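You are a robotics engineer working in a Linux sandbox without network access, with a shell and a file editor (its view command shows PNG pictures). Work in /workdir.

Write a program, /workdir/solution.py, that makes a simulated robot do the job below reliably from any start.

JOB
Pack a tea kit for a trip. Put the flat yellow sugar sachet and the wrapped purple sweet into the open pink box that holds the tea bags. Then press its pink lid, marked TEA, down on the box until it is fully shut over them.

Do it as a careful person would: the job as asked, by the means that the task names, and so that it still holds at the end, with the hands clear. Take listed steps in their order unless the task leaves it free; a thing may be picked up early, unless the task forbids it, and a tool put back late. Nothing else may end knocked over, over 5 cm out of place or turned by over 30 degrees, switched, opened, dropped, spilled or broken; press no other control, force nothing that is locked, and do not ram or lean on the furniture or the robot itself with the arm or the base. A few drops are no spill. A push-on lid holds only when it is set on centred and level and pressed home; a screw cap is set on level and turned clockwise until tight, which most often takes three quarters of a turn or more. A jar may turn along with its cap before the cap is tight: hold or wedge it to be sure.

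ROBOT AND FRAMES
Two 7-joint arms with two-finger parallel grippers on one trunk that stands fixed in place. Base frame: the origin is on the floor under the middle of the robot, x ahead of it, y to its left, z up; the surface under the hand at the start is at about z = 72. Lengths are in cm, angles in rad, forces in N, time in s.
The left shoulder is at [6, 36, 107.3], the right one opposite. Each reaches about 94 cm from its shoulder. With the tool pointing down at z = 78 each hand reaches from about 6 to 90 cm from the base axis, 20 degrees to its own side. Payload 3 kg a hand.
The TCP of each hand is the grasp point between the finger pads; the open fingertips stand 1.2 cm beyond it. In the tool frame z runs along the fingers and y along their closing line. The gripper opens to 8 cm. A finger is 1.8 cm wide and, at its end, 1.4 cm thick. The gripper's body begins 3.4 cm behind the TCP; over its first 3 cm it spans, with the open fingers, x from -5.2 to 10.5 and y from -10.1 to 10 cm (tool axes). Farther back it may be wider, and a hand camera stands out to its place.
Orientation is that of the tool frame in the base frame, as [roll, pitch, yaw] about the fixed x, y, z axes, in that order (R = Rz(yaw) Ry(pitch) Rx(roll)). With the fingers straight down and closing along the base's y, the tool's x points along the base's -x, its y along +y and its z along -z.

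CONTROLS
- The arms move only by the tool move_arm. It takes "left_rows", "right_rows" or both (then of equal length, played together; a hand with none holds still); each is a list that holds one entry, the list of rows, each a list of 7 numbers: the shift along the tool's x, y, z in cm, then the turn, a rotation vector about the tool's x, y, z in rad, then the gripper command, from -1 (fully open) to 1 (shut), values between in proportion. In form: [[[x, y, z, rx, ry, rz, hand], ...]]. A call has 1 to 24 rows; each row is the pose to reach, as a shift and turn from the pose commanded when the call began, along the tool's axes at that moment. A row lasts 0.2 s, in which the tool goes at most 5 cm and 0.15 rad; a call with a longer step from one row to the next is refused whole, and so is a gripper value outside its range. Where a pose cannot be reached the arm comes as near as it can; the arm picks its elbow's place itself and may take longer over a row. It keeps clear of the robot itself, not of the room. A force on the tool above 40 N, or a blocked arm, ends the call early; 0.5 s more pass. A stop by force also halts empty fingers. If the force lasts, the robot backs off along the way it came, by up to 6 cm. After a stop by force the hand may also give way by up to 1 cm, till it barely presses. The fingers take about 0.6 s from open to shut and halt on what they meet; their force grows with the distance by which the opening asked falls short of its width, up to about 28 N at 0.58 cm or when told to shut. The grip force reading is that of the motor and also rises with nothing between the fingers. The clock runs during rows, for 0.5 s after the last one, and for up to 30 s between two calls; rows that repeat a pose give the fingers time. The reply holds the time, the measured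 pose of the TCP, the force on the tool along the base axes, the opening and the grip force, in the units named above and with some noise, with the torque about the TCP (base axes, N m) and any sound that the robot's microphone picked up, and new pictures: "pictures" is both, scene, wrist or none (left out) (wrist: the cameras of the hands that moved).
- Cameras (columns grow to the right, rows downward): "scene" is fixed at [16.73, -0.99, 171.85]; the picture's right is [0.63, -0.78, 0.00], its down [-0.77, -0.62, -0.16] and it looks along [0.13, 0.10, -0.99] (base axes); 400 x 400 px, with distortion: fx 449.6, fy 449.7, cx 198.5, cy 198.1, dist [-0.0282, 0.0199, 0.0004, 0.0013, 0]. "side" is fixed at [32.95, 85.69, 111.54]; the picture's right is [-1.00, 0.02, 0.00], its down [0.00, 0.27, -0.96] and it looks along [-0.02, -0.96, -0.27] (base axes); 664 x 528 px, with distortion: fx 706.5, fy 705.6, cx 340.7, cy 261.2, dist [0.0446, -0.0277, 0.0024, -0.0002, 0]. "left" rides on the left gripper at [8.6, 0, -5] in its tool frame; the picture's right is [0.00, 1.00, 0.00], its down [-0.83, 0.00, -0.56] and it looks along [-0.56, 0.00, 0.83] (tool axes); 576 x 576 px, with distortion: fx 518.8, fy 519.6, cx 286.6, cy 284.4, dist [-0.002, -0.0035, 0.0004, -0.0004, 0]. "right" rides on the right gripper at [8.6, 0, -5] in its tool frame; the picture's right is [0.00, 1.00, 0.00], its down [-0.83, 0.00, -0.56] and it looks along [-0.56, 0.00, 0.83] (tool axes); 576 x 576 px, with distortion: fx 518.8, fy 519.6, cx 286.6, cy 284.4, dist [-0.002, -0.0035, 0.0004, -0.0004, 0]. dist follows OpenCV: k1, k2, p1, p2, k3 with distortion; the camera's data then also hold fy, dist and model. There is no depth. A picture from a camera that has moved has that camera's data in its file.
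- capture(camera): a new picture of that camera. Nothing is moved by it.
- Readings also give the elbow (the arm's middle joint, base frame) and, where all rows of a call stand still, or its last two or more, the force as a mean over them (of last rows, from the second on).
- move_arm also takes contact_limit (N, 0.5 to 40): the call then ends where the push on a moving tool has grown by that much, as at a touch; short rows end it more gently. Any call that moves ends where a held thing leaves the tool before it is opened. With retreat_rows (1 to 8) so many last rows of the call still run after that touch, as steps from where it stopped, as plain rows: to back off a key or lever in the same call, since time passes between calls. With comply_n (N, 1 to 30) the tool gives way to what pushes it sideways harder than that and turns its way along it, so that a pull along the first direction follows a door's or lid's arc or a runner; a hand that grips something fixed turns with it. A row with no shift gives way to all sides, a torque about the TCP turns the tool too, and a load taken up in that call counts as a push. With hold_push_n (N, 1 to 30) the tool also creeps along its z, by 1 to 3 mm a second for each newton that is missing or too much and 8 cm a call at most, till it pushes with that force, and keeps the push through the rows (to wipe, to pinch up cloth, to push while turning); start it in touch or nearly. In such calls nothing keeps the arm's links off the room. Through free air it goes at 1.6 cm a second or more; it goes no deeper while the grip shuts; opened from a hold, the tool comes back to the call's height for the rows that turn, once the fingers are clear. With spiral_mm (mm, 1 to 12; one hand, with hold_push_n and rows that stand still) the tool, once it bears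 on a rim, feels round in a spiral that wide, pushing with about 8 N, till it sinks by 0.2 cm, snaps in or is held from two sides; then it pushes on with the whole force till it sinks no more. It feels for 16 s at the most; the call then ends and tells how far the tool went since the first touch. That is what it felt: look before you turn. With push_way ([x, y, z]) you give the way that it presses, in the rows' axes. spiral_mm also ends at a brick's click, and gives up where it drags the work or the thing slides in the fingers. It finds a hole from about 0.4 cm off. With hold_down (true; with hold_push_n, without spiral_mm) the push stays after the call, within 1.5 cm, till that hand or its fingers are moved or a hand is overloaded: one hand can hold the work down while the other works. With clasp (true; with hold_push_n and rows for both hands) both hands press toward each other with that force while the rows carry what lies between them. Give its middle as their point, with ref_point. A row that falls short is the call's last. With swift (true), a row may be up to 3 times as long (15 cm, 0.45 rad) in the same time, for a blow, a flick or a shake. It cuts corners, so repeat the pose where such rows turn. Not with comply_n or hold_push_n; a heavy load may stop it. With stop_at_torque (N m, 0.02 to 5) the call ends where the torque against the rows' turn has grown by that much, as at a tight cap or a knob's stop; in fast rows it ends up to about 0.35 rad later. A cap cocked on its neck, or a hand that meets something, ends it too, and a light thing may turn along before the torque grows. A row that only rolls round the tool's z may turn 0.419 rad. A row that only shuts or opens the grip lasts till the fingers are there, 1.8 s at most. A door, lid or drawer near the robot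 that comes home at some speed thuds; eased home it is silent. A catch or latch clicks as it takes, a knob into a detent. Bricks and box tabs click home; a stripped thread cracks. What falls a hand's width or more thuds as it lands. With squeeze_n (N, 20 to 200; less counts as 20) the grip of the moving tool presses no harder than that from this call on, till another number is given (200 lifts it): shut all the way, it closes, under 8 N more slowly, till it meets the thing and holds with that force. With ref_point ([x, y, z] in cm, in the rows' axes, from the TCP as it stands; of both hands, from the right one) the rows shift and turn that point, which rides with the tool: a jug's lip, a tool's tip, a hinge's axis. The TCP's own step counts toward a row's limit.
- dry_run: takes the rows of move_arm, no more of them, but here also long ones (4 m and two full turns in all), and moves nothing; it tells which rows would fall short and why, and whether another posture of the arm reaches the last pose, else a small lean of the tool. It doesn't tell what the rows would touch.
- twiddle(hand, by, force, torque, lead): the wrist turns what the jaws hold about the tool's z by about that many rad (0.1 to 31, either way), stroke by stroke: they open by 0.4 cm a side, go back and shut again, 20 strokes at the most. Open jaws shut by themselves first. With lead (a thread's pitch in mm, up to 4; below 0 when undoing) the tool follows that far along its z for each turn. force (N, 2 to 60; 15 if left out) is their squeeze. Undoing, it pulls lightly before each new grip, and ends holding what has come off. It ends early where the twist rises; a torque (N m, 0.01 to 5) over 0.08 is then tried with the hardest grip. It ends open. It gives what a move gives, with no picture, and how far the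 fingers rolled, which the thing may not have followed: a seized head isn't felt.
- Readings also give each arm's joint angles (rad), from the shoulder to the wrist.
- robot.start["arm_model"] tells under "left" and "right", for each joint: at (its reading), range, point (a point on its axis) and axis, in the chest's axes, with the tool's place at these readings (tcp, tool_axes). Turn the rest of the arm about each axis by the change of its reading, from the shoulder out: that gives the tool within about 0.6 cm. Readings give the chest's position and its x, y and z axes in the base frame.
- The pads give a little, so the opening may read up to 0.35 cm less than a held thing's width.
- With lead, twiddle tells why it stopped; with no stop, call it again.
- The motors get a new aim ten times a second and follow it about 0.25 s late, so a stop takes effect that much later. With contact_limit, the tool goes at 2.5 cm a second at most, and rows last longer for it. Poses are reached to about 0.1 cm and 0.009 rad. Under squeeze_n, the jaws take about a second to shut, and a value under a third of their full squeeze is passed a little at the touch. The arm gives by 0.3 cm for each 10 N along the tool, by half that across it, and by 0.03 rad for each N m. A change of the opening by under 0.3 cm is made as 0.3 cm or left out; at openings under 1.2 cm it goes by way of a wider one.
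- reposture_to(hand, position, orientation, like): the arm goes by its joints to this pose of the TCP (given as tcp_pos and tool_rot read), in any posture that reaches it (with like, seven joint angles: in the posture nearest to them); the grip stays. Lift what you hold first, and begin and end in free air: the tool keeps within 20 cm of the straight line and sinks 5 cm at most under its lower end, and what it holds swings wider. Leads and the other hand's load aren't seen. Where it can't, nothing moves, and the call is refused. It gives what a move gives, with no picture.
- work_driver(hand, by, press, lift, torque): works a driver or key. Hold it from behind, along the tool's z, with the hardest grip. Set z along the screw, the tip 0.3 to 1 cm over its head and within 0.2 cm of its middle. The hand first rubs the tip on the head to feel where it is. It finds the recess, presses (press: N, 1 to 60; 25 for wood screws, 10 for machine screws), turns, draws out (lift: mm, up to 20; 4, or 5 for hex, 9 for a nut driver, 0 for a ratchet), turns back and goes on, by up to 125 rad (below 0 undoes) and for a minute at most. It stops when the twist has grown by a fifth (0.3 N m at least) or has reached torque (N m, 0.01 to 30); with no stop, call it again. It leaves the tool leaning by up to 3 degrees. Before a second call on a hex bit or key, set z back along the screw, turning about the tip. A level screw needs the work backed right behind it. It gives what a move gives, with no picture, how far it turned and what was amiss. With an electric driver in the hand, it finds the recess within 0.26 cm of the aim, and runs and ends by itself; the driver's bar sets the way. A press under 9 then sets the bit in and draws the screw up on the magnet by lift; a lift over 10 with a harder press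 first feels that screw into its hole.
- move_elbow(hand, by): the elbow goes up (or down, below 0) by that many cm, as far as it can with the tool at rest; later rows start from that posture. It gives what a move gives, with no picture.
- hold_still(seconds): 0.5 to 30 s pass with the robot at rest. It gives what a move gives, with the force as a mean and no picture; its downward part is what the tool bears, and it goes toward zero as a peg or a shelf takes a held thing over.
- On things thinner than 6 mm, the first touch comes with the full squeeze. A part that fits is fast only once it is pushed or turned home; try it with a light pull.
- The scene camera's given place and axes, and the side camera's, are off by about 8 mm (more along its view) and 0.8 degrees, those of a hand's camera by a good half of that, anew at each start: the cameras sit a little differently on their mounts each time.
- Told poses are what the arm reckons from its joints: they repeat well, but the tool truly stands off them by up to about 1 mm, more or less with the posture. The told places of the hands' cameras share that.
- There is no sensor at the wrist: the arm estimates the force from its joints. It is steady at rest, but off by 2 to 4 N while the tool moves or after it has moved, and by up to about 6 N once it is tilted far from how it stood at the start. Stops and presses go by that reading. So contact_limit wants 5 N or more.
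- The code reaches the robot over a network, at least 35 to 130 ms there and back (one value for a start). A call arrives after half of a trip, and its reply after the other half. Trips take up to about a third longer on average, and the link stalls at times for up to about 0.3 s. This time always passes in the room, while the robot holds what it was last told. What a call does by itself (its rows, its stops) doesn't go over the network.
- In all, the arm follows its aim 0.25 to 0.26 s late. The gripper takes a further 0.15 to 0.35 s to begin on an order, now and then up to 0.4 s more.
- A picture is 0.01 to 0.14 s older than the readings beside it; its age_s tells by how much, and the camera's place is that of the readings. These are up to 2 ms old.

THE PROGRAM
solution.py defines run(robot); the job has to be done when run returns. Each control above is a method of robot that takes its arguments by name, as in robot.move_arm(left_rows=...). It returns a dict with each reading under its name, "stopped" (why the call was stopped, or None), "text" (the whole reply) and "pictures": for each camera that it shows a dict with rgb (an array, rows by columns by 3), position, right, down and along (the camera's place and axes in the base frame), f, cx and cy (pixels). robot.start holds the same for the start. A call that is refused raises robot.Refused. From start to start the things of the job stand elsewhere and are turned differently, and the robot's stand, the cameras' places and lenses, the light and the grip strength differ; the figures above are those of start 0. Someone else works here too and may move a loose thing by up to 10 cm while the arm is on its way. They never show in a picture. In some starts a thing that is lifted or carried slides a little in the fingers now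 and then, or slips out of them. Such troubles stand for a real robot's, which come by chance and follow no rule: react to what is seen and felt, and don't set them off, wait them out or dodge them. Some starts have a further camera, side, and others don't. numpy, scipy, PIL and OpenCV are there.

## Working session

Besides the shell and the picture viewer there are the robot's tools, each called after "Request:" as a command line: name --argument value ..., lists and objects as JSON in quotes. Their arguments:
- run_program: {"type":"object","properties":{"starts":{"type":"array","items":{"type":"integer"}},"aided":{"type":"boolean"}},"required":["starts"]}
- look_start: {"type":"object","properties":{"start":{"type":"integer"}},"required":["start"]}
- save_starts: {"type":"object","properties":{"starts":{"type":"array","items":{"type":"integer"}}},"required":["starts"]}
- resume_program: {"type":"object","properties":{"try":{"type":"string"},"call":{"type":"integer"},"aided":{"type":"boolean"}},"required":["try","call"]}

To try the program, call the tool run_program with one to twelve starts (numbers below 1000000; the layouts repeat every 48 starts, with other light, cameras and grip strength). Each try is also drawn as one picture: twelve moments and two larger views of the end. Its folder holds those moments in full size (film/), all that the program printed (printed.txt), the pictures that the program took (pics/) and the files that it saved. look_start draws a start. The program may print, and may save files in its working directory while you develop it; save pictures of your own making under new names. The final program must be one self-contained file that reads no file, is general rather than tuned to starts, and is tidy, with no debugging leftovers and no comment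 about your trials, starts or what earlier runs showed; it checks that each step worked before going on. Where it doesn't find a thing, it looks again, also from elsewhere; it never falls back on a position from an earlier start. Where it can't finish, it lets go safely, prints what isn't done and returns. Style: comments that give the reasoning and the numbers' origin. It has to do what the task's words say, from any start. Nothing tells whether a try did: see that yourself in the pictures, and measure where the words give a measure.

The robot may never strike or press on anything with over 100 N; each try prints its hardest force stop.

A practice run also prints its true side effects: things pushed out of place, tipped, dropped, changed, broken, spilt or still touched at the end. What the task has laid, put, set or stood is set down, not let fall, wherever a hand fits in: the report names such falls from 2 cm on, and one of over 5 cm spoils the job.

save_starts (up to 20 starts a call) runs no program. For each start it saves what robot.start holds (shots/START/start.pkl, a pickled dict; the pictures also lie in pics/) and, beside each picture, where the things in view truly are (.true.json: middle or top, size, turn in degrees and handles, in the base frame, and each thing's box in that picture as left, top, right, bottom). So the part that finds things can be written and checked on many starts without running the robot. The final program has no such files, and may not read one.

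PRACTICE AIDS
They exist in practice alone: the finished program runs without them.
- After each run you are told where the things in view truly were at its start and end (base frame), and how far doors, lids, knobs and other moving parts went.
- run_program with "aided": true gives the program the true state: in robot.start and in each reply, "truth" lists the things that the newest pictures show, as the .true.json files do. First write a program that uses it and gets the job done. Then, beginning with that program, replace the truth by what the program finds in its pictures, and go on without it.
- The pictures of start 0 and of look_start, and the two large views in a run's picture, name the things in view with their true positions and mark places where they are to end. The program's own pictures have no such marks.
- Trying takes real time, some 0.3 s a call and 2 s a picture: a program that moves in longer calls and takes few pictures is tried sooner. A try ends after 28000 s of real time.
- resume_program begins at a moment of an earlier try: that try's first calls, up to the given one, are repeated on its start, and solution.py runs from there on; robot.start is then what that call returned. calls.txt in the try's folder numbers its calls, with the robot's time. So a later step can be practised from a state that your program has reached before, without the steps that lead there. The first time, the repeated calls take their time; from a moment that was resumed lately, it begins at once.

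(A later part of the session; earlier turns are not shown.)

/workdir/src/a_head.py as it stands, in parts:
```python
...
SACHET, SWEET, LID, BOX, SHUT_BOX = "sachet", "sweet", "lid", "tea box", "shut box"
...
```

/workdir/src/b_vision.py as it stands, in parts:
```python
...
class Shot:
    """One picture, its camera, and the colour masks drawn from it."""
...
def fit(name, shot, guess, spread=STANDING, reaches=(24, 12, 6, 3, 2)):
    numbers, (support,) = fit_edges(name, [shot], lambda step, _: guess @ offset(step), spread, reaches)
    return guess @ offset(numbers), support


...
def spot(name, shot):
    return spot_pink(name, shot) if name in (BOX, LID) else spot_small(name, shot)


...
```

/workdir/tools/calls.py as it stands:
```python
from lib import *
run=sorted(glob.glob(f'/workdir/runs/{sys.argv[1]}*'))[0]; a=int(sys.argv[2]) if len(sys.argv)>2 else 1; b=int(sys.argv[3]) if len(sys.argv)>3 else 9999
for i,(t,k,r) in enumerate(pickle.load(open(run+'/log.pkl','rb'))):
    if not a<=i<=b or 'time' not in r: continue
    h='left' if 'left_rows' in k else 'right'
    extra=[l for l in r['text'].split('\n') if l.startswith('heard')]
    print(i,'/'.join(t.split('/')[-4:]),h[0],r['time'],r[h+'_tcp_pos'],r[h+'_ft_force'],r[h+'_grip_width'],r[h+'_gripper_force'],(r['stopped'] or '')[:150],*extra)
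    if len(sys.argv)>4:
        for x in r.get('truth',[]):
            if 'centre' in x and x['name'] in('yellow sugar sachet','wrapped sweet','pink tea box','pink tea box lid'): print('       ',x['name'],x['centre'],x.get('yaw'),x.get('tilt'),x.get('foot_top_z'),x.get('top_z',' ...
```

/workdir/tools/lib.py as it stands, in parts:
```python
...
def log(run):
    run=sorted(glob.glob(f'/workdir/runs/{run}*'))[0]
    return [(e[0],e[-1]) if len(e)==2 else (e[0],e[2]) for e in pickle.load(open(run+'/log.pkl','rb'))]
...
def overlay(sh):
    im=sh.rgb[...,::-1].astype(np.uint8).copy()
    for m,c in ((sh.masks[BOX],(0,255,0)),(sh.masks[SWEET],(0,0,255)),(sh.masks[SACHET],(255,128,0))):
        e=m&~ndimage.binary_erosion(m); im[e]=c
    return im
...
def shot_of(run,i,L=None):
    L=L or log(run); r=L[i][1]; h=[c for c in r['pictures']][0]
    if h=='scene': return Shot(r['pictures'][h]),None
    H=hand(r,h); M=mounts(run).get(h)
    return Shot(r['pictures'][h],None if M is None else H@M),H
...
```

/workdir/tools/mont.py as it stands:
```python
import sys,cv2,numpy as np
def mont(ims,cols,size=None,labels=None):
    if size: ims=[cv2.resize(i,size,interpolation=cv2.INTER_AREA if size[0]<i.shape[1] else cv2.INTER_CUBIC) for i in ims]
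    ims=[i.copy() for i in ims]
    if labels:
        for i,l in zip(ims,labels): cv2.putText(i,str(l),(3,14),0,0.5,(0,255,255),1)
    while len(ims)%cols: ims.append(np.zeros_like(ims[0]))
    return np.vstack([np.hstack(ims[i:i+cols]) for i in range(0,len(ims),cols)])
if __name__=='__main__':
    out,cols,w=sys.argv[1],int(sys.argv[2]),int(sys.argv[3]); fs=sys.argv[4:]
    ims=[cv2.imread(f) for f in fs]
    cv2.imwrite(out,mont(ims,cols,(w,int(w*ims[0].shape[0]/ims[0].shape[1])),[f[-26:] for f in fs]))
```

Request:
run_program --starts '[0,1,2,3,5,6,7,8]' --aided true

```text
start 0: the program ran to its end; ended at 157 s after 103 calls; force stops 0; side effects: none; picture: runs/010_start0/film.png
truly, at the start (base frame, cm): yellow sugar sachet middle [40.0, -10.0, 72.3]; pink tea box top [26.7, 1.6, 72.3], turned -101.0 degrees; wrapped sweet middle [53.4, -12.4, 72.5], turned -89.0 degrees; pink tea box middle [26.7, 1.6, 74.3], turned -101.0 degrees; gold-banded cup middle [54.2, 27.8, 75.5], turned 165.0 degrees; gold-banded cup middle [56.6, 17.6, 75.5], turned 175.0 degrees; pink tea box lid middle [39.0, 29.0, 72.5], turned -90.0 degrees; pink sugar box lid middle [61.5, -5.0, 76.5], turned 28.0 degrees; sponge middle [57.0, -28.0, 73.6]; water bottle middle [70.0, -31.0, 82.6], turned -90.0 degrees; pink sugar box middle [61.5, -5.0, 74.3], turned 28.0 degrees; black napkin holder middle [72.5, 11.5, 75.7], turned -140.0 degrees; small paper scrap middle [70.4, 42.7, 72.1], its own corners [[69.9, 43.8, 72.1], [69.9, 41.6, 72.1], [70.9, 41.6, 72.1], [70.9, 43.8, 72.0]], 100% lying open; teaspoon middle [59.0, -41.0, 72.7], turned -1.0 degrees; tea bag middle [26.7, 1.6, 74.4]; kettle base contact middle [81.5, -8.0, 74.6], slid to -0.0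 (shut 0.0, open 0.4)
truly, at the end (base frame, cm): yellow sugar sachet middle [26.7, 1.6, 75.1]; pink tea box top [26.8, 1.6, 72.3], turned -100.0 degrees; wrapped sweet middle [25.3, -0.6, 75.0], turned -45.0 degrees; pink tea box middle [26.8, 1.6, 74.3], turned -100.0 degrees; teaspoon middle [60.0, -46.0, 72.7], turned 3.0 degrees; teaspoon middle [59.0, -41.0, 72.7], turned -1.0 degrees; gold-banded cup middle [54.2, 27.8, 75.5], turned 165.0 degrees
truly, parts that move: kettle base contact slides from 0 (shut) to 4 (open) mm: -0 at the start, -0 to -0 on the way, -0 at the end
  look tea box left [27.65  1.56] (array([26.68,  1.67]), 79.3)
  look sachet left [ 41.06 -10.49] (array([40.08, -9.92]), 35.5)
  look tea box left [26.68  1.67] (array([26.66,  1.65]), 79.3)
  calib left [-0.077 -0.092 -0.001  0.09   0.263 -0.09   0.004 -0.001  0.002] [0.67 1.   1.   1.  ]
  mount left [8.32392, -0.06156, 5.21259, 1.8809, -1.88462, -0.57558]
  look sachet left [40.08 -9.92] (array([ 40.02, -10.06]), 35.2)
  again sachet [-0.012  0.015  0.002]
  again sachet [ 0.009  0.01  -0.003]
  floor True 72.05
  grip 1.15 1.4 [ 39.99 -10.01  73.33]
   held sachet 5.09 [-0.89  0.95] 1.033
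   held sachet 5.07 [-0.72  1.14] 1.02
   box [-0.01  -0.001 -0.016 -0.     0.     0.001] 0.98
   held sachet 5.08 [-0.71  1.13] 1.036
   box [ 0.009  0.01  -0.015  0.     0.001 -0.002] 0.85
  down False [26.77  1.49 76.22] [-0.1  1.6 -0.1]
   box [-0.002  0.009 -0.009 -0.     0.     0.001] 1.0
   inside sachet 13.16 0.0
  look sweet left [ 54.51 -13.02] (array([ 53.42, -12.43]), -88.8)
  again sweet [ 0.028 -0.047  0.006]
  again sweet [ 0.017  0.016 -0.001]
  floor True 72.05
  grip 1.55 18.3 [ 53.39 -12.34  73.36]
   held sweet 1.81 [-0.95  1.01] 0.968
   held sweet 1.78 [-0.94  0.97] 0.996
   box [-0.001 -0.007 -0.016 -0.     0.    -0.   ] 0.99
   held sweet 1.81 [-0.92  1.  ] 0.989
   box [ 0.011  0.019  0.017 -0.001 -0.    -0.001] 0.83
  down False [25.57  0.35 76.69] [ 0.6  1.1 -0.8]
   box [ 0.009  0.012 -0.007  0.     0.     0.006] 1.0
   inside sweet 2.7 0.0
  look lid left [40.22 28.88] (array([39.05, 28.92]), 90.4)
  again lid [ 0.028  0.021 -0.005]
  again lid [ 0.01  -0.014  0.001]
  floor True 72.07
  grip 7.36 18.8 [39.03 28.98 73.53]
   held lid [ 0.014  0.01  -1.484 -0.     0.004 -0.002] 0.97
   held lid [ 0.018  0.01  -1.482 -0.001  0.004 -0.001] 0.92
   box [ 0.034 -0.054  0.007 -0.     0.    -0.   ] 1.0
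   held lid [ 0.026  0.008 -1.482 -0.     0.006 -0.001] 0.68
   box [ 0.015  0.033  0.02   0.    -0.    -0.001] 1.0
   held lid [ 0.026  0.008 -1.482 -0.     0.006 -0.001] 0.69
   box [-0.026 -0.006  0.017 -0.    -0.    -0.002] 1.0
  seat True [26.75  1.65 76.07] [-0.3 -0.2  0.4]
   held lid [ 0.025  0.008 -1.482 -0.     0.006 -0.001] 0.68
   box [ 0.123 -0.041  0.013  0.    -0.    -0.   ] 1.0
  press True [26.78  1.6  75.93] [-0.9 -0.6 -0.2] True
   held lid [ 0.028  0.009 -1.466  0.001  0.006 -0.001] 0.68
   box [-0.07  -0.017  0.01  -0.    -0.     0.008] 1.0

start 1: the program ran to its end; ended at 758 s after 358 calls; force stops 0; side effects: none; picture: runs/010_start1/film.png
truly, at the start (base frame, cm): yellow sugar sachet middle [35.0, -10.0, 72.3]; pink tea box top [33.6, 14.6, 72.3], turned -49.0 degrees; wrapped sweet middle [26.5, -18.7, 72.5], turned 171.0 degrees; pink tea box middle [33.6, 14.6, 74.3], turned -49.0 degrees; pink sugar box lid middle [56.5, -5.0, 76.5], turned 28.0 degrees; gold-banded cup middle [49.2, 27.8, 75.5], turned 165.0 degrees; pink sugar box middle [56.5, -5.0, 74.3], turned 28.0 degrees; lid middle [65.0, -31.0, 93.0], turned -90.0 degrees; gold-banded cup middle [51.6, 17.6, 75.5], turned 175.0 degrees; pink tea box lid middle [34.0, 29.0, 72.5], turned -90.0 degrees; sponge middle [52.0, -28.0, 73.6]; tea bag middle [33.6, 14.6, 74.4]; water bottle middle [65.0, -31.0, 82.6], turned -90.0 degrees; tea bag middle [33.6, 14.6, 73.6]; small paper scrap middle [65.4, 42.7, 72.1], its own corners [[64.9, 43.8, 72.1], [64.9, 41.6, 72.1], [65.9, 41.6, 72.1], [65.9, 43.8, 72.0]], 100% lying open; tea bag middle [33.6, 14.6, 72.8]
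truly, at the end (base frame, cm): yellow sugar sachet middle [33.6, 14.6, 75.1]; pink tea box top [33.6, 14.6, 72.3], turned -49.0 degrees; wrapped sweet middle [26.5, -18.7, 72.5], turned 171.0 degrees; pink tea box middle [33.6, 14.6, 74.3], turned -49.0 degrees; teaspoon middle [55.0, -46.0, 72.7], turned 3.0 degrees; teaspoon middle [54.0, -41.0, 72.7], turned -1.0 degrees; lid middle [65.0, -31.0, 93.0], turned -90.0 degrees; small paper scrap middle [65.4, 42.7, 72.1], its own corners [[64.9, 43.8, 72.1], [64.9, 41.6, 72.1], [65.9, 41.6, 72.1], [65.9, 43.8, 72.0]], 100% lying open; pink tea box lid middle [34.0, 29.0, 72.5], turned -90.0 degrees; gold-banded cup middle [49.2, 27.8, 75.5], turned 165.0 degrees; water bottle middle [65.0, -31.0, 82.6], turned -90.0 degrees; sponge middle [52.0, -28.0, 73.6]
truly, parts that move: kettle base contact slides from 0 (shut) to 4 (open) mm: -0 at the start, -0 to -0 on the way, -0 at the end; socket switch turns from 0 (shut) to 14 (open) degrees: 0 at the start, 0 to 0 on the way, 0 at the end
.003 -0.006 -0.001]
  floor True 72.05
  grip 1.28 1.5 [35.03 -9.95 73.34]
   held sachet 5.05 [-0.91  0.97] 1.011
   held sachet 5.0 [-0.64  1.22] 1.02
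   box [ 0.015  0.023  0.022  0.     0.    -0.   ] 0.69
   held sachet 5.03 [-0.65  1.22] 1.018
   box [ 0.003 -0.012  0.002 -0.    -0.     0.   ] 0.58
  down False [33.65 14.68 76.12] [-1.5  1.4  1.5]
   box [-0.012  0.023  0.021  0.     0.    -0.001] 0.87
   inside sachet 12.97 0.0
  look sweet left [ 26.9 -19.5] (array([ 25.93, -18.29]), -9.3)
  look tea box left [33.58 14.59] None
  look tea box left [34.01 13.82] None
  look tea box left [59.12 -4.64] None
  look tea box left [35.56 12.17] None
  look tea box left [33.57 14.9 ] None
  look tea box left [34.61 27.22] None
  look tea box left [58.55 -5.19] None
Setback: the tea box is nowhere to be seen.
  look sweet left [ 25.93 -18.29] (array([ 25.85, -18.29]), -9.3)
  look tea box left [33.58 14.59] None
  look tea box left [34.01 13.82] None
  look tea box left [33.49 12.96] None
  look tea box left [33.47 14.69] None
  look tea box left [56.95 -4.64] None
Setback: the tea box is nowhere to be seen.
  look sweet left [ 25.85 -18.29] (array([ 25.86, -18.31]), -9.1)
  look tea box left [33.58 14.59] None
  look tea box left [33.93 13.73] None
  look tea box left [58.6  -4.57] None
  look tea box left [33.33 13.25] None
  look tea box left [33.65 14.78] None
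  look tea box left [34.57 27.33] None
Setback: the tea box is nowhere to be seen.
  look sweet left [ 25.86 -18.31] (array([ 25.87, -18.29]), -9.3)
  look tea box left [33.58 14.59] None
  look tea box left [34.01 13.82] None
  look tea box left [33.43 13.32] None
  look tea box left [33.71 14.76] None
  look tea box left [33.42 28.1 ] None
Setback: the tea box is nowhere to be seen.
  look sweet left [ 25.87 -18.29] (array([ 25.87, -18.31]), -9.4)
  look tea box left [33.58 14.59] None
  look tea box left [34.01 13.82] None
  look tea box left [59.07 -4.57] None
  look tea box left [33.29 13.32] None
  look tea box left [33.7  14.69] None
  look tea box left [34.61 27.15] None
  look tea box left [58.77 -5.07] None
Setback: the tea box is nowhere to be seen.
  look sweet left [ 25.87 -18.31] (array([ 25.88, -18.27]), -9.3)
  look tea box left [33.58 14.59] None
  look tea box left [34.01 13.82] None
  look tea box left [58.73 -4.71] None
  look tea box left [34.6  13.37] None
  look tea box left [33.67 14.77] None
  look tea box left [34.61 27.03] None
Setback: the tea box is nowhere to be seen.

start 2: the program ran to its end; ended at 832 s after 387 calls; force stops 1, the hardest at 40 N; side effects: none; picture: runs/010_start2/film.png
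truly, at the start (base frame, cm): yellow sugar sachet middle [40.0, -10.0, 72.3]; pink tea box top [41.4, 9.0, 72.3], turned -66.0 degrees; wrapped sweet middle [35.4, -21.9, 72.5], turned -34.0 degrees; pink tea box middle [41.4, 9.0, 74.3], turned -66.0 degrees; lid middle [70.0, -31.0, 93.0], turned -90.0 degrees; water bottle middle [70.0, -31.0, 82.6], turned -90.0 degrees; sponge middle [57.0, -28.0, 73.6]; pink sugar box lid middle [61.5, -5.0, 76.5], turned 28.0 degrees; gold-banded cup middle [54.2, 27.8, 75.5], turned 165.0 degrees; teaspoon middle [59.0, -41.0, 72.7], turned -1.0 degrees; pink sugar box middle [61.5, -5.0, 74.3], turned 28.0 degrees; gold-banded cup middle [56.6, 17.6, 75.5], turned 175.0 degrees; black kettle base cord middle [82.4, -29.6, 72.9]; teaspoon middle [60.0, -46.0, 72.7], turned 3.0 degrees; pink tea box lid middle [39.0, 29.0, 72.5], turned -90.0 degrees; kettle base contact middle [81.5, -8.0, 74.6], slid to -0.0 (shut 0.0, open 0.4)
truly, at the end (base frame, cm): yellow sugar sachet middle [41.4, 9.0, 75.1]; pink tea box top [41.4, 9.0, 72.3], turned -66.0 degrees; wrapped sweet middle [35.4, -21.9, 72.5], turned -34.0 degrees; pink tea box middle [41.4, 9.0, 74.3], turned -66.0 degrees; teaspoon middle [60.0, -46.0, 72.7], turned 3.0 degrees; teaspoon middle [59.0, -41.0, 72.7], turned -1.0 degrees; pink tea box lid middle [39.0, 29.0, 72.5], turned -90.0 degrees; gold-banded cup middle [54.2, 27.8, 75.5], turned 165.0 degrees
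truly, parts that move: kettle base contact slides from 0 (shut) to 4 (open) mm: -0 at the start, -0 to -0 on the way, -0 at the end; socket switch turns from 0 (shut) to 14 (open) degrees: 0 at the start, 0 to 0 on the way, 0 at the end
-0.    -0.   ] 0.75
   held sachet 5.14 [-0.67  1.18] 1.031
   box [-0.008  0.015  0.009 -0.    -0.001  0.001] 0.55
  down False [41.33  9.11 76.19] [-0.4  0.9 -0.4]
   box [ 0.014 -0.033  0.012 -0.    -0.    -0.002] 0.97
   inside sachet 13.09 0.0
  look sweet left [ 36.18 -21.39] (array([ 35.38, -21.95]), -33.4)
  look tea box left [41.42  9.06] None
  look tea box left [39.52  9.86] None
  look tea box left [41.25  9.  ] None
  look tea box left [41.19  9.05] None
  look tea box left [41.57  9.25] None
  look tea box left [63.02 -3.52] None
Setback: the tea box is nowhere to be seen.
  look sweet left [ 35.38 -21.95] (array([ 35.38, -21.94]), -33.4)
  look tea box left [41.42  9.06] None
  look tea box left [39.69  9.9 ] None
  look tea box left [41.26  8.72] None
  look tea box left [41.37  9.15] None
  look tea box left [41.57  9.19] None
  look tea box left [63.03 -3.48] None
Setback: the tea box is nowhere to be seen.
  look sweet left [ 35.38 -21.94] (array([ 35.31, -21.93]), -33.5)
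  look tea box left [41.42  9.06] None
  look tea box left [41.79  9.62] None
  look tea box left [39.72  9.99] None
  look tea box left [41.28  8.91] None
  look tea box left [41.41  9.27] None
  look tea box left [41.58  9.28] None
  look tea box left [63.25 -3.5 ] None
Setback: the tea box is nowhere to be seen.
  look sweet left [ 35.31 -21.93] (array([ 35.35, -21.93]), -33.7)
  look tea box left [41.42  9.06] None
  look tea box left [39.68  9.79] None
  look tea box left [41.25  8.95] None
  look tea box left [41.35  9.1 ] None
  look tea box left [41.51  9.22] None
  look tea box left [62.99 -3.51] None
Setback: the tea box is nowhere to be seen.
  look sweet left [ 35.35 -21.93] (array([ 35.37, -21.94]), -33.5)
  look tea box left [41.42  9.06] None
  look tea box left [39.78  9.92] None
  look tea box left [41.35  8.76] None
  look tea box left [41.15  9.1 ] None
  look tea box left [41.53  9.16] None
  look tea box left [36.24 26.94] (array([39.46,  9.91]), 24.1)
  look tea box left [39.46  9.91] None
  look tea box left [62.97 -3.49] None
Setback: the tea box is nowhere to be seen.
  look sweet left [ 35.37 -21.94] (array([ 35.32, -21.93]), -33.8)
  look tea box left [41.42  9.06] None
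  look tea box left [39.5  10.12] None
  look tea box left [41.25  8.98] None
  look tea box left [41.41  9.22] None
  look tea box left [41.54  9.24] None
  look tea box left [39.54 27.22] None
  look tea box left [63.02 -3.5 ] None
Setback: the tea box is nowhere to be seen.

start 3: the program ran to its end; ended at 151 s after 101 calls; force stops 0; side effects: none; picture: runs/010_start3/film.png
truly, at the start (base frame, cm): yellow sugar sachet middle [45.0, -15.0, 72.3]; pink tea box top [42.0, 12.4, 72.3], turned 91.0 degrees; wrapped sweet middle [30.5, 1.4, 72.5], turned -33.0 degrees; pink tea box middle [42.0, 12.4, 74.3], turned 91.0 degrees; tea bag middle [42.0, 12.4, 74.4]; gold-banded cup middle [59.2, 22.9, 75.5], turned 165.0 degrees; tea bag middle [42.0, 12.4, 73.6]; tea bag middle [42.0, 12.4, 72.8]; pink sugar box lid middle [66.5, -10.0, 76.5], turned 28.0 degrees; pink tea box lid middle [44.0, 24.0, 72.5], turned -90.0 degrees; small paper scrap middle [75.4, 37.7, 72.1], its own corners [[74.9, 38.8, 72.1], [74.9, 36.6, 72.1], [75.9, 36.6, 72.1], [75.9, 38.8, 72.0]], 100% lying open; pink sugar box middle [66.5, -10.0, 74.3], turned 28.0 degrees; gold-banded cup middle [61.6, 12.6, 75.5], turned 175.0 degrees
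truly, at the end (base frame, cm): yellow sugar sachet middle [42.1, 12.5, 75.1]; pink tea box top [42.0, 12.5, 72.3], turned 91.0 degrees; wrapped sweet middle [41.3, 9.0, 73.3], turned 1.0 degrees; pink tea box middle [42.0, 12.5, 74.3], turned 91.0 degrees; teaspoon middle [65.0, -51.0, 72.7], turned 3.0 degrees; teaspoon middle [64.0, -46.0, 72.7], turned -1.0 degrees; sponge middle [62.0, -33.0, 73.6]
truly, parts that move: kettle base contact slides from 0 (shut) to 4 (open) mm: -0 at the start, -0 to -0 on the way, -0 at the end
  look tea box left [39.74 13.17] (array([41.26, 12.41]), 91.2)
  look sachet left [ 42.76 -13.53] (array([ 44.59, -14.36]), 35.1)
  look tea box left [41.26 12.41] (array([41.22, 12.36]), 91.3)
  calib left [-0.043 -0.867 -0.004  0.773  0.042  0.1    0.     0.001  0.005] [0.69 1.   1.   0.89]
  mount left [8.40967, -0.69277, 4.94697, 1.87877, -1.88478, -0.57597]
  look sachet left [ 44.59 -14.36] (array([ 45.01, -15.11]), 35.1)
  again sachet [-0.014  0.04  -0.001]
  again sachet [ 0.008 -0.018 -0.   ]
  floor True 72.11
  grip 1.18 1.3 [ 44.96 -15.1   73.41]
   held sachet 5.11 [-0.88  0.96] 1.03
   held sachet 5.11 [-0.69  1.13] 1.043
   box [-0.013 -0.006 -0.012 -0.     0.    -0.   ] 0.98
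   held sachet 5.09 [-0.69  1.15] 1.035
   box [ 0.01   0.006 -0.01  -0.     0.     0.001] 0.85
  down False [42.12 12.25 76.12] [-0.3 -0.5  0.7]
   box [ 0.013  0.028  0.019 -0.     0.    -0.001] 1.0
   inside sachet 12.61 0.0
  look sweet left [28.48  2.52] (array([30.58,  1.27]), -33.7)
  look sweet left [30.58  1.27] (array([30.56,  1.29]), -33.6)
  again sweet [ 0.011 -0.032  0.004]
  again sweet [-0.012  0.018 -0.002]
  floor True 72.09
  grip 1.55 17.8 [30.6   1.28 73.45]
   held sweet 1.96 [-1.01  0.99] 0.95
   held sweet 1.92 [-0.97  0.99] 0.968
   box [-0.02  -0.045 -0.002 -0.     0.    -0.   ] 1.0
   held sweet 1.95 [-0.94  0.97] 0.996
   box [-0.003 -0.007  0.018 -0.001 -0.    -0.   ] 0.86
  down False [41.39 10.79 76.78] [-0.9 -0.4  0.1]
   box [-0.056  0.019  0.007 -0.     0.     0.003] 1.0
   inside sweet 3.34 0.0
  look lid left [41.88 24.57] (array([44.11, 23.93]), 89.9)
  again lid [-0.024  0.034  0.001]
  again lid [-0.007  0.004  0.001]
  floor True 72.08
  grip 7.35 19.0 [44.12 23.85 73.58]
   held lid [ 0.029 -0.006 -1.543 -0.002 -0.006 -0.004] 0.96
   held lid [ 0.028 -0.006 -1.541 -0.002 -0.005 -0.003] 0.88
   box [ 0.01   0.037  0.01  -0.     0.    -0.   ] 1.0
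   held lid [ 0.038 -0.008 -1.541 -0.002 -0.002 -0.003] 0.61
   box [-0.01  -0.033  0.024 -0.    -0.     0.001] 1.0
   held lid [ 0.037 -0.008 -1.541 -0.002 -0.002 -0.003] 0.62
   box [-0.004  0.004  0.018 -0.    -0.    -0.002] 1.0
  seat True [42.14 12.32 76.07] [-0.9 -0.1  1.1]
   held lid [ 0.039 -0.008 -1.541 -0.001 -0.002 -0.003] 0.61
   box [ 0.141 -0.066  0.019 -0.    -0.    -0.005] 1.0
  press True [42.1  12.25 75.95] [-0.2 -0.9  2.7] True
   held lid [ 0.038 -0.009 -1.539 -0.001 -0.002 -0.002] 0.61
   box [ 0.006  0.044  0.027 -0.    -0.    -0.001] 1.0

start 5: the program ran to its end; ended at 204 s after 115 calls; force stops 0; side effects: tea box/cap is still touched; picture: runs/010_start5/film.png
truly, at the start (base frame, cm): yellow sugar sachet middle [45.0, -15.0, 72.3]; pink tea box top [40.7, 4.2, 72.3], turned -12.0 degrees; wrapped sweet middle [31.0, 7.2, 72.5], turned -134.0 degrees; pink tea box middle [40.7, 4.2, 74.3], turned -12.0 degrees; pink sugar box lid middle [66.5, -10.0, 76.5], turned 28.0 degrees; pink sugar box middle [66.5, -10.0, 74.3], turned 28.0 degrees; pink tea box lid middle [44.0, 24.0, 72.5], turned -90.0 degrees; gold-banded cup middle [59.2, 22.9, 75.5], turned 165.0 degrees; water bottle middle [75.0, -36.0, 82.6], turned -90.0 degrees; sponge middle [62.0, -33.0, 73.6]; gold-banded cup middle [61.6, 12.6, 75.5], turned 175.0 degrees; kettle base contact middle [86.5, -13.0, 74.6], slid to -0.0 (shut 0.0, open 0.4); tea bag middle [40.7, 4.2, 74.4]; black napkin holder middle [77.5, 6.5, 75.7], turned -140.0 degrees; tea bag middle [40.7, 4.2, 73.6]; black kettle base middle [86.5, -13.0, 73.2], turned -90.0 degrees
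truly, at the end (base frame, cm): yellow sugar sachet middle [40.7, 4.2, 75.1]; pink tea box top [40.7, 4.2, 72.3], turned -12.0 degrees; wrapped sweet middle [42.3, 2.7, 75.3], turned -127.0 degrees; pink tea box middle [40.7, 4.2, 74.3], turned -12.0 degrees; pink tea box lid middle [40.5, -59.5, 101.1], turned 146.0 degrees; teaspoon middle [65.0, -51.0, 72.7], turned 3.0 degrees; teaspoon middle [64.0, -46.0, 72.7], turned -1.0 degrees; lid middle [75.0, -36.0, 93.0], turned -90.0 degrees; sponge middle [62.0, -33.0, 73.6]
truly, parts that move: kettle base contact slides from 0 (shut) to 4 (open) mm: -0 at the start, -0 to -0 on the way, -0 at the end
  look tea box left [40.27  4.47] None
  look tea box right [ 69.04 -10.09] None
  look tea box left [40.14  4.67] None
  look tea box right [40.79  4.22] (array([40.7 ,  4.21]), 167.6)
  look sachet right [ 44.41 -14.94] (array([ 45.01, -14.97]), 34.7)
  look tea box right [40.7   4.21] (array([40.7 ,  4.21]), 167.5)
  calib right [-0.026 -0.016  0.005 -0.078  0.264 -0.259  0.005  0.003 -0.005] [1.   1.   0.91 0.95]
  mount right [8.56766, 0.02494, 5.44274, 1.88846, -1.87772, -0.57324]
  look sachet right [ 45.01 -14.97] (array([ 45.12, -14.95]), 35.1)
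  again sachet [ 0.054  0.007 -0.001]
  again sachet [-0.013 -0.005  0.002]
  floor True 72.05
  grip 1.22 1.6 [ 45.09 -14.97  73.32]
   held sachet 5.11 [-0.88  0.98] 1.017
   held sachet 5.1 [-0.9   0.91] 1.05
   box [-0.008  0.016 -0.014 -0.     0.     0.   ] 0.96
   held sachet 5.13 [-0.9   0.93] 1.033
   box [-0.    -0.004 -0.015  0.     0.001  0.   ] 0.85
  down False [40.88  4.23 76.2 ] [0.5 0.7 1.1]
   box [ 0.025 -0.019 -0.004 -0.    -0.    -0.002] 0.99
   inside sachet 13.11 0.0
  look sweet right [30.38  7.62] (array([31.07,  7.21]), 46.6)
  again sweet [ 0.051 -0.019 -0.002]
  again sweet [-0.028 -0.009 -0.001]
  floor True 72.04
  grip 1.54 18.2 [31.    7.22 73.37]
   held sweet 1.92 [-0.98  1.01] 0.955
   held sweet 1.87 [-0.94  0.98] 0.989
   box [-0.024  0.028 -0.02  -0.     0.001  0.001] 1.0
   held sweet 1.88 [-0.92  1.  ] 0.992
   box [-0.011  0.003  0.01  -0.     0.    -0.001] 0.83
  down False [42.05  3.13 76.74] [ 0.5 -0.7  0.7]
   box [ 0.051 -0.071 -0.016 -0.    -0.     0.   ] 0.94
   inside sweet 3.62 0.0
  look lid right [43.58 24.44] (array([44.04, 24.1 ]), 90.2)
  again lid [ 0.028 -0.009  0.001]
  again lid [-0.103  0.017 -0.001]
  floor True 72.05
  grip 7.36 17.2 [44.06 24.23 73.59]
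   held lid [ 0.064 -0.013 -1.581  0.013  0.     0.005] 0.75
   held lid [ 0.171  0.005 -1.58  -0.001  0.003  0.005] 0.77
   box [ 0.199 -0.069 -0.001 -0.     0.     0.007] 0.32
Setback: the box is no longer where it was.

start 6: the program ran to its end; ended at 153 s after 106 calls; force stops 0; side effects: none; picture: runs/010_start6/film.png
truly, at the start (base frame, cm): yellow sugar sachet middle [40.0, -10.0, 72.3]; pink tea box top [27.6, 16.5, 72.3], turned -110.0 degrees; wrapped sweet middle [25.8, -10.2, 72.5], turned 31.0 degrees; pink tea box middle [27.6, 16.5, 74.3], turned -110.0 degrees; pink sugar box lid middle [61.5, -5.0, 76.5], turned 28.0 degrees; gold-banded cup middle [54.2, 27.8, 75.5], turned 165.0 degrees; pink sugar box middle [61.5, -5.0, 74.3], turned 28.0 degrees; pink tea box lid middle [39.0, 29.0, 72.5], turned -90.0 degrees; gold-banded cup middle [56.6, 17.6, 75.5], turned 175.0 degrees; sponge middle [57.0, -28.0, 73.6]; water bottle middle [70.0, -31.0, 82.6], turned -90.0 degrees; tea bag middle [27.6, 16.5, 74.4]; tea bag middle [27.6, 16.5, 73.6]; small paper scrap middle [70.4, 42.7, 72.1], its own corners [[69.9, 43.8, 72.1], [69.9, 41.6, 72.1], [70.9, 41.6, 72.1], [70.9, 43.8, 72.0]], 100% lying open; tea bag middle [27.6, 16.5, 72.8]; black napkin holder middle [72.5, 11.5, 75.7], turned -140.0 degrees
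truly, at the end (base frame, cm): yellow sugar sachet middle [27.5, 16.4, 75.1]; pink tea box top [27.6, 16.4, 72.3], turned -110.0 degrees; wrapped sweet middle [26.0, 15.1, 75.3], turned 134.0 degrees; pink tea box middle [27.6, 16.4, 74.3], turned -110.0 degrees; teaspoon middle [60.0, -46.0, 72.7], turned 3.0 degrees; teaspoon middle [59.0, -41.0, 72.7], turned -1.0 degrees; gold-banded cup middle [54.2, 27.8, 75.5], turned 165.0 degrees
truly, parts that move: kettle base contact slides from 0 (shut) to 4 (open) mm: -0 at the start, -0 to -0 on the way, -0 at the end
  look tea box right [27.09 16.27] (array([28.38, 16.48]), 70.2)
  look sachet right [ 39.31 -10.12] (array([ 40.69, -10.43]), 34.6)
  look tea box right [28.38 16.48] (array([28.4 , 16.54]), 70.2)
  calib right [-0.331  0.695  0.     0.526 -0.095 -0.328  0.004  0.006  0.002] [1.   0.97 0.7  0.77]
  mount right [8.91288, -0.45875, 5.36762, 1.88048, -1.88142, -0.56871]
  look sachet right [ 40.69 -10.43] (array([40.02, -9.97]), 34.7)
  again sachet [ 0.015  0.03  -0.001]
  again sachet [-0.033 -0.006  0.   ]
  floor True 72.05
  grip 1.17 1.5 [39.99 -9.99 73.34]
   held sachet 5.06 [-0.84  1.02] 1.017
   held sachet 5.04 [-0.66  1.2 ] 1.02
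   box [-0.014  0.015  0.013 -0.     0.    -0.   ] 0.98
   held sachet 5.02 [-0.66  1.18] 1.028
   box [ 0.028 -0.003  0.037 -0.001 -0.     0.   ] 0.83
  down False [27.6  16.53 76.24] [0.3 0.6 1.9]
   box [-0.009  0.012  0.017 -0.     0.    -0.001] 1.0
   inside sachet 13.04 0.0
  look sweet right [ 25.18 -10.25] (array([ 25.76, -10.25]), 30.4)
  again sweet [-0.059 -0.033  0.003]
  again sweet [-0.052  0.018  0.003]
  floor True 72.04
  grip 1.54 21.0 [ 25.82 -10.17  73.36]
   held sweet 1.84 [-1.02  1.  ] 0.943
   held sweet 1.8 [-1.01  0.95] 0.972
   box [-0.022 -0.003  0.005 -0.     0.    -0.   ] 0.84
   held sweet 1.8 [-0.98  0.95] 0.981
   box [ 0.027 -0.007  0.023 -0.    -0.    -0.   ] 0.71
  down False [26.36 15.42 76.7 ] [ 1.  -0.8  3.6]
   box [-0.018  0.021  0.004 -0.     0.    -0.001] 0.99
   inside sweet 4.76 0.0
  look lid right [38.51 28.64] (array([39.03, 28.94]), 89.7)
  again lid [-0.101 -0.031  0.001]
  again lid [-0.007  0.007  0.   ]
  floor True 72.03
  grip 7.36 20.7 [38.99 29.06 73.51]
   held lid [-0.051 -0.002 -1.472 -0.007 -0.034  0.02 ] 0.49
   held lid [ 0.007 -0.012 -1.453  0.011 -0.006  0.006] 0.76
   box [ 0.04  -0.011  0.007 -0.     0.    -0.   ] 0.78
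   held lid [ 0.018 -0.016 -1.455  0.015 -0.005  0.006] 0.57
   box [ 0.001 -0.009  0.023 -0.     0.     0.   ] 0.93
   held lid [ 0.019 -0.017 -1.456  0.015 -0.005  0.006] 0.58
   box [ 0.011  0.018  0.033 -0.     0.     0.001] 0.94
  seat True [27.6  16.51 76.14] [ 0.6 -1.3  1.9]
   held lid [ 0.019 -0.017 -1.456  0.016 -0.005  0.006] 0.56
   box [-0.054 -0.015  0.033 -0.     0.     0.001] 0.95
  press True [27.62 16.57 75.97] [-0.8 -1.2  1.8] True
   held lid [ 0.025 -0.017 -1.446  0.016 -0.012  0.006] 0.58
   box [-0.043 -0.002  0.038 -0.     0.    -0.002] 0.99

start 7: the program ran to its end; ended at 368 s after 198 calls; force stops 0; side effects: tea box/cap is still touched; picture: runs/010_start7/film.png
truly, at the start (base frame, cm): yellow sugar sachet middle [45.0, -15.0, 72.3]; pink tea box top [41.8, 11.7, 72.3], turned 5.0 degrees; wrapped sweet middle [30.2, -5.9, 72.5], turned -163.0 degrees; pink tea box middle [41.8, 11.7, 74.3], turned 5.0 degrees; pink sugar box lid middle [66.5, -10.0, 76.5], turned 28.0 degrees; pink sugar box middle [66.5, -10.0, 74.3], turned 28.0 degrees; gold-banded cup middle [59.2, 22.9, 75.5], turned 165.0 degrees; pink tea box lid middle [44.0, 24.0, 72.5], turned -90.0 degrees; small paper scrap middle [75.4, 37.7, 72.1], its own corners [[74.9, 38.8, 72.1], [74.9, 36.6, 72.1], [75.9, 36.6, 72.1], [75.9, 38.8, 72.0]], 100% lying open; water bottle middle [75.0, -36.0, 82.6], turned -90.0 degrees; kettle base contact middle [86.5, -13.0, 74.6], slid to -0.0 (shut 0.0, open 0.4); black napkin holder middle [77.5, 6.5, 75.7], turned -140.0 degrees; black kettle base middle [86.5, -13.0, 73.2], turned -90.0 degrees; sponge middle [62.0, -33.0, 73.6]; gold-banded cup middle [61.6, 12.6, 75.5], turned 175.0 degrees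; tea bag middle [41.8, 11.7, 74.4]
truly, at the end (base frame, cm): yellow sugar sachet middle [41.9, 11.7, 75.0]; pink tea box top [41.9, 11.7, 72.3], turned 5.0 degrees; wrapped sweet middle [40.2, 12.6, 75.4], turned -114.0 degrees; pink tea box middle [41.9, 11.7, 74.3], turned 5.0 degrees; pink tea box lid middle [40.5, -59.7, 101.1], turned 146.0 degrees; teaspoon middle [65.0, -51.0, 72.7], turned 3.0 degrees; teaspoon middle [64.0, -46.0, 72.7], turned -1.0 degrees; lid middle [75.0, -36.0, 93.0], turned -90.0 degrees; sponge middle [62.0, -33.0, 73.6]
truly, parts that move: kettle base contact slides from 0 (shut) to 4 (open) mm: -0 at the start, -0 to -0 on the way, -0 at the end
x left [41.89 11.86] None
  look tea box left [41.94 11.6 ] None
  look tea box left [44.48 21.95] (array([42.82, 11.52]), 4.9)
  look tea box left [42.82 11.52] None
  look tea box left [68.78 -9.78] None
Setback: the tea box is nowhere to be seen.
  look sachet left [ 44.06 -15.32] (array([ 44.09, -15.37]), 35.2)
  look tea box left [42.76 11.52] None
  look tea box left [41.64 11.27] None
  look tea box left [41.86 11.29] None
  look tea box left [42.2  10.96] None
  look tea box left [41.73 21.33] None
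  look tea box left [42.01 11.92] None
  look tea box left [41.88 11.61] None
  look tea box left [44.5 21.9] None
Setback: the tea box is nowhere to be seen.
  look sachet right [ 44.09 -15.37] (array([ 45.17, -15.14]), 34.9)
  look tea box right [42.76 11.52] (array([41.76, 12.04]), 4.4)
  calib right [-0.02  -0.259  0.009  0.113 -0.205 -0.133 -0.009  0.006 -0.008] [1.   0.82 0.91 0.89]
  mount right [8.79416, -0.13521, 5.10451, 1.88248, -1.86518, -0.58518]
  look sachet right [ 45.17 -15.14] (array([ 45.08, -14.89]), 35.3)
  again sachet [ 0.032 -0.008 -0.   ]
  again sachet [-0.025  0.01  -0.001]
  floor True 72.02
  grip 1.3 1.5 [ 45.07 -14.91  73.32]
   held sachet 5.12 [-0.89  0.98] 1.018
   held sachet 5.07 [-0.89  0.97] 1.023
   box [-0.02   0.003 -0.026  0.     0.     0.   ] 0.99
   held sachet 5.1 [-0.88  0.98] 1.025
   box [ 0.018 -0.006 -0.019 -0.    -0.001 -0.   ] 0.8
  down False [41.81 11.85 76.23] [ 0.4  0.2 -1.4]
   box [ 0.021  0.041  0.006  0.     0.    -0.   ] 1.0
   inside sachet 13.41 0.0
  look sweet right [30.15 -5.92] (array([30.18, -5.79]), 17.0)
  again sweet [-0.009  0.028  0.002]
  again sweet [-0.012  0.005  0.005]
  floor True 72.02
  grip 1.55 17.9 [30.19 -5.86 73.32]
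   held sweet 1.84 [-0.98  1.02] 0.953
   held sweet 1.8 [-0.95  0.99] 0.979
   box [ 0.015 -0.034  0.028  0.    -0.    -0.   ] 0.91
   held sweet 1.83 [-0.96  1.01] 0.964
   box [-0.008 -0.018  0.031 -0.    -0.001 -0.001] 0.78
  down False [40.31 12.53 76.69] [ 0.8 -2.1  1.2]
   box [ 0.041 -0.035  0.042  0.     0.     0.004] 0.99
   inside sweet 2.71 0.0
  look lid right [43.72 23.41] (array([43.94, 24.17]), 90.3)
  again lid [ 0.08   0.027 -0.   ]
  again lid [-0.163  0.004 -0.   ]
  floor True 72.03
  grip 7.35 18.9 [43.93 24.24 73.53]
   held lid [-0.013 -0.033 -1.458  0.016 -0.004  0.009] 0.67
   held lid [ 0.125  0.006 -1.442  0.001  0.005  0.003] 0.75
   box [-0.157  0.326  0.001  0.    -0.    -0.085] 0.39
Setback: the box is no longer where it was.

start 8: the program ran to its end; ended at 183 s after 111 calls; force stops 0; side effects: none; picture: runs/010_start8/film.png
truly, at the start (base frame, cm): yellow sugar sachet middle [40.0, -20.0, 72.3]; pink tea box top [28.2, 19.8, 72.3], turned 142.0 degrees; wrapped sweet middle [53.3, -18.6, 72.5], turned 99.0 degrees; pink tea box middle [28.2, 19.8, 74.3], turned 142.0 degrees; pink sugar box lid middle [61.5, -15.0, 76.5], turned 28.0 degrees; pink sugar box middle [61.5, -15.0, 74.3], turned 28.0 degrees; lid middle [70.0, -41.0, 93.0], turned -90.0 degrees; gold-banded cup middle [54.2, 17.8, 75.5], turned 165.0 degrees; gold-banded cup middle [56.6, 7.6, 75.5], turned 175.0 degrees; water bottle middle [70.0, -41.0, 82.6], turned -90.0 degrees; small paper scrap middle [70.4, 32.7, 72.1], its own corners [[69.9, 33.8, 72.1], [69.9, 31.6, 72.1], [70.9, 31.6, 72.1], [70.9, 33.8, 72.0]], 100% lying open; sponge middle [57.0, -38.0, 73.6]; black napkin holder middle [72.5, 1.5, 75.7], turned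 -140.0 degrees; pink tea box lid middle [39.0, 19.0, 72.5], turned -90.0 degrees; kettle base contact middle [81.5, -18.0, 74.6], slid to -0.0 (shut 0.0, open 0.4); black kettle base middle [81.5, -18.0, 73.2], turned -90.0 degrees
truly, at the end (base frame, cm): yellow sugar sachet middle [28.2, 19.8, 75.1]; pink tea box top [28.2, 19.8, 72.3], turned 142.0 degrees; wrapped sweet middle [53.3, -18.6, 72.5], turned 99.0 degrees; pink tea box middle [28.2, 19.8, 74.3], turned 142.0 degrees; lid middle [70.0, -41.0, 93.0], turned -90.0 degrees; teaspoon middle [60.0, -56.0, 72.7], turned 3.0 degrees; teaspoon middle [59.0, -51.0, 72.7], turned -1.0 degrees; sponge middle [57.0, -38.0, 73.6]; water bottle middle [70.0, -41.0, 82.6], turned -90.0 degrees
truly, parts that move: kettle base contact slides from 0 (shut) to 4 (open) mm: -0 at the start, -0 to -0 on the way, -0 at the end
right [ 41.62 -21.86] (array([ 40.11, -20.12]), 35.2)
  look tea box right [28.3  19.92] (array([28.31, 19.97]), 142.0)
  calib right [-0.004  0.182 -0.005  0.207 -0.123 -0.138 -0.005 -0.002  0.003] [0.8  0.96 0.8  1.  ]
  mount right [8.84948, -0.21409, 5.15484, 1.87511, -1.88072, -0.58475]
  look sachet right [ 40.11 -20.12] (array([ 40.05, -19.93]), 35.0)
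  again sachet [-0.006  0.016 -0.   ]
  again sachet [-0.015  0.028 -0.   ]
  floor True 72.03
  grip 1.22 1.7 [ 40.05 -20.    73.34]
   held sachet 5.05 [-0.92  0.96] 1.011
   held sachet 5.0 [-0.6   1.26] 1.019
   box [ 0.015  0.02   0.009  0.    -0.    -0.002] 0.91
   held sachet 5.03 [-0.6   1.25] 1.026
   box [-0.015 -0.017  0.013 -0.    -0.     0.001] 0.73
  down False [28.15 19.87 76.26] [ 1.  -3.   1.3]
   box [ 0.039  0.013  0.009 -0.    -0.     0.   ] 1.0
   inside sachet 13.15 0.0
  look sweet right [ 55.02 -20.35] (array([ 53.33, -18.63]), -80.7)
  look sweet right [ 53.33 -18.63] (array([ 53.3 , -18.62]), -80.5)
  again sweet [-0.055  0.042 -0.007]
  again sweet [ 0.013 -0.011 -0.   ]
Setback: the right arm was stopped: stopped in row 2 (right hand): the force on the tool changed by as much as was asked; the commanded pose now lies on the row's line, as far along as the tool got.
  look sweet right [ 53.32 -18.57] (array([ 53.29, -18.59]), -80.4)
  again sweet [ 0.003  0.036 -0.007]
  again sweet [-0.024 -0.027 -0.   ]
Setback: the right arm was stopped: stopped in row 2 (right hand): the force on the tool changed by as much as was asked; the commanded pose now lies on the row's line, as far along as the tool got.
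  look sweet right [ 53.3  -18.56] (array([ 53.28, -18.58]), -80.5)
  again sweet [ 0.01   0.053 -0.007]
  again sweet [-0.036 -0.028 -0.001]
  floor True 72.39
Setback: the fingers do not reach the table beside the sweet.
  look sweet right [ 53.3  -18.55] (array([ 53.3 , -18.59]), -80.7)
  again sweet [ 0.001  0.013 -0.004]
  again sweet [ 0.001 -0.02   0.003]
  floor True 72.37
Setback: the fingers do not reach the table beside the sweet.
  look sweet right [ 53.29 -18.59] (array([ 53.3 , -18.56]), -80.5)
  again sweet [ 0.042  0.019 -0.005]
  again sweet [-0.019 -0.014 -0.002]
  floor True 72.37
Setback: the fingers do not reach the table beside the sweet.
  look sweet right [ 53.31 -18.58] (array([ 53.33, -18.58]), -80.5)
  again sweet [ 0.001 -0.012 -0.003]
  again sweet [-0.027 -0.002 -0.003]
  floor True 72.37
Setback: the fingers do not reach the table beside the sweet.
```

```bash
cd /workdir; python3 tools/calls.py 010_start2 | grep -i -B3 -A2 "stopped\|N " | cut -c1-330 | grep -v "force on the tool changed" | head -30
cat > tools/t_f.py <<'E'
from lib import *
ims=[]
for run,idx in (('010_start1',None),('010_start2',None),('010_start5',None),('010_start7',None)):
    L=log(run)
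    k=[i for i,(t,r) in enumerate(L) if 'calibrate/find' in t and r.get('pictures') and 'left' in r['pictures']] or [i for i,(t,r) in enumerate(L) if 'find' in t and r.get('pictures') and 'left' in r['pictures']]
    sh=Shot(L[k[0]][1]['pictures']['left']); ims+= [sh.rgb[...,::-1].astype(np.uint8),overlay(sh)]
    for w in spot(BOX,sh): print(run,k[0],w[:2,3],fit(BOX,sh,w)[1])
for run in ('010_start5','010_start7'):
    L=log(run); k=[i for i,(t,r) in enumerate(L) if 'bring/check_hold' in t and r.get('pictures')][-1]
    sh,H=shot_of(run,k,L); ims+= [sh.rgb[...,::-1].astype(np.uint8),overlay(sh)]
cv2.imwrite('/workdir/tmp/a.png',mont(ims,4,(450,450)))
E
python3 tools/t_f.py
```

```text
46 look_again/look/move/follow r 76.0 [40.06, -9.98, 77.03] [0.1, 1.5, -0.4] 3.47 0.1 
47 pack/pick/move/follow r 77.4 [40.04, -9.98, 75.04] [0.3, 1.7, -0.7] 3.47 0.0 
48 pack/pick/move/follow r 78.7 [40.11, -9.97, 73.56] [-1.6, -0.4, 0.1] 3.47 0.0 
49 pack/pick/feel/follow r 80.3 [40.07, -9.95, 73.23] [-1.8, -0.9, 0.1] 3.47 0.1 stopped in row 6 (right hand): the force on the tool passed its limit at 40 N (the readings are from after the stop); the commanded pose is now the me
50 pack/pick/move/follow r 81.0 [40.08, -9.96, 73.33] [-1.4, -0.6, -1.2] 3.47 0.1 
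51 pick/grip/move/follow r 82.4 [40.07, -9.97, 73.33] [-1.5, -0.6, -1.1] 1.33 1.2 
010_start1 53 [33.707 13.757] 0.4672131147540984
010_start2 72 [41.435  8.641] 0.47107438016528924
010_start2 72 [60.987 -5.027] 0.42528735632183906
010_start5 6 [40.156  4.471] 0.5040650406504065
010_start7 10 [42.631 11.59 ] 0.49193548387096775
010_start7 10 [44.334 23.13 ] 0.5465116279069767
```

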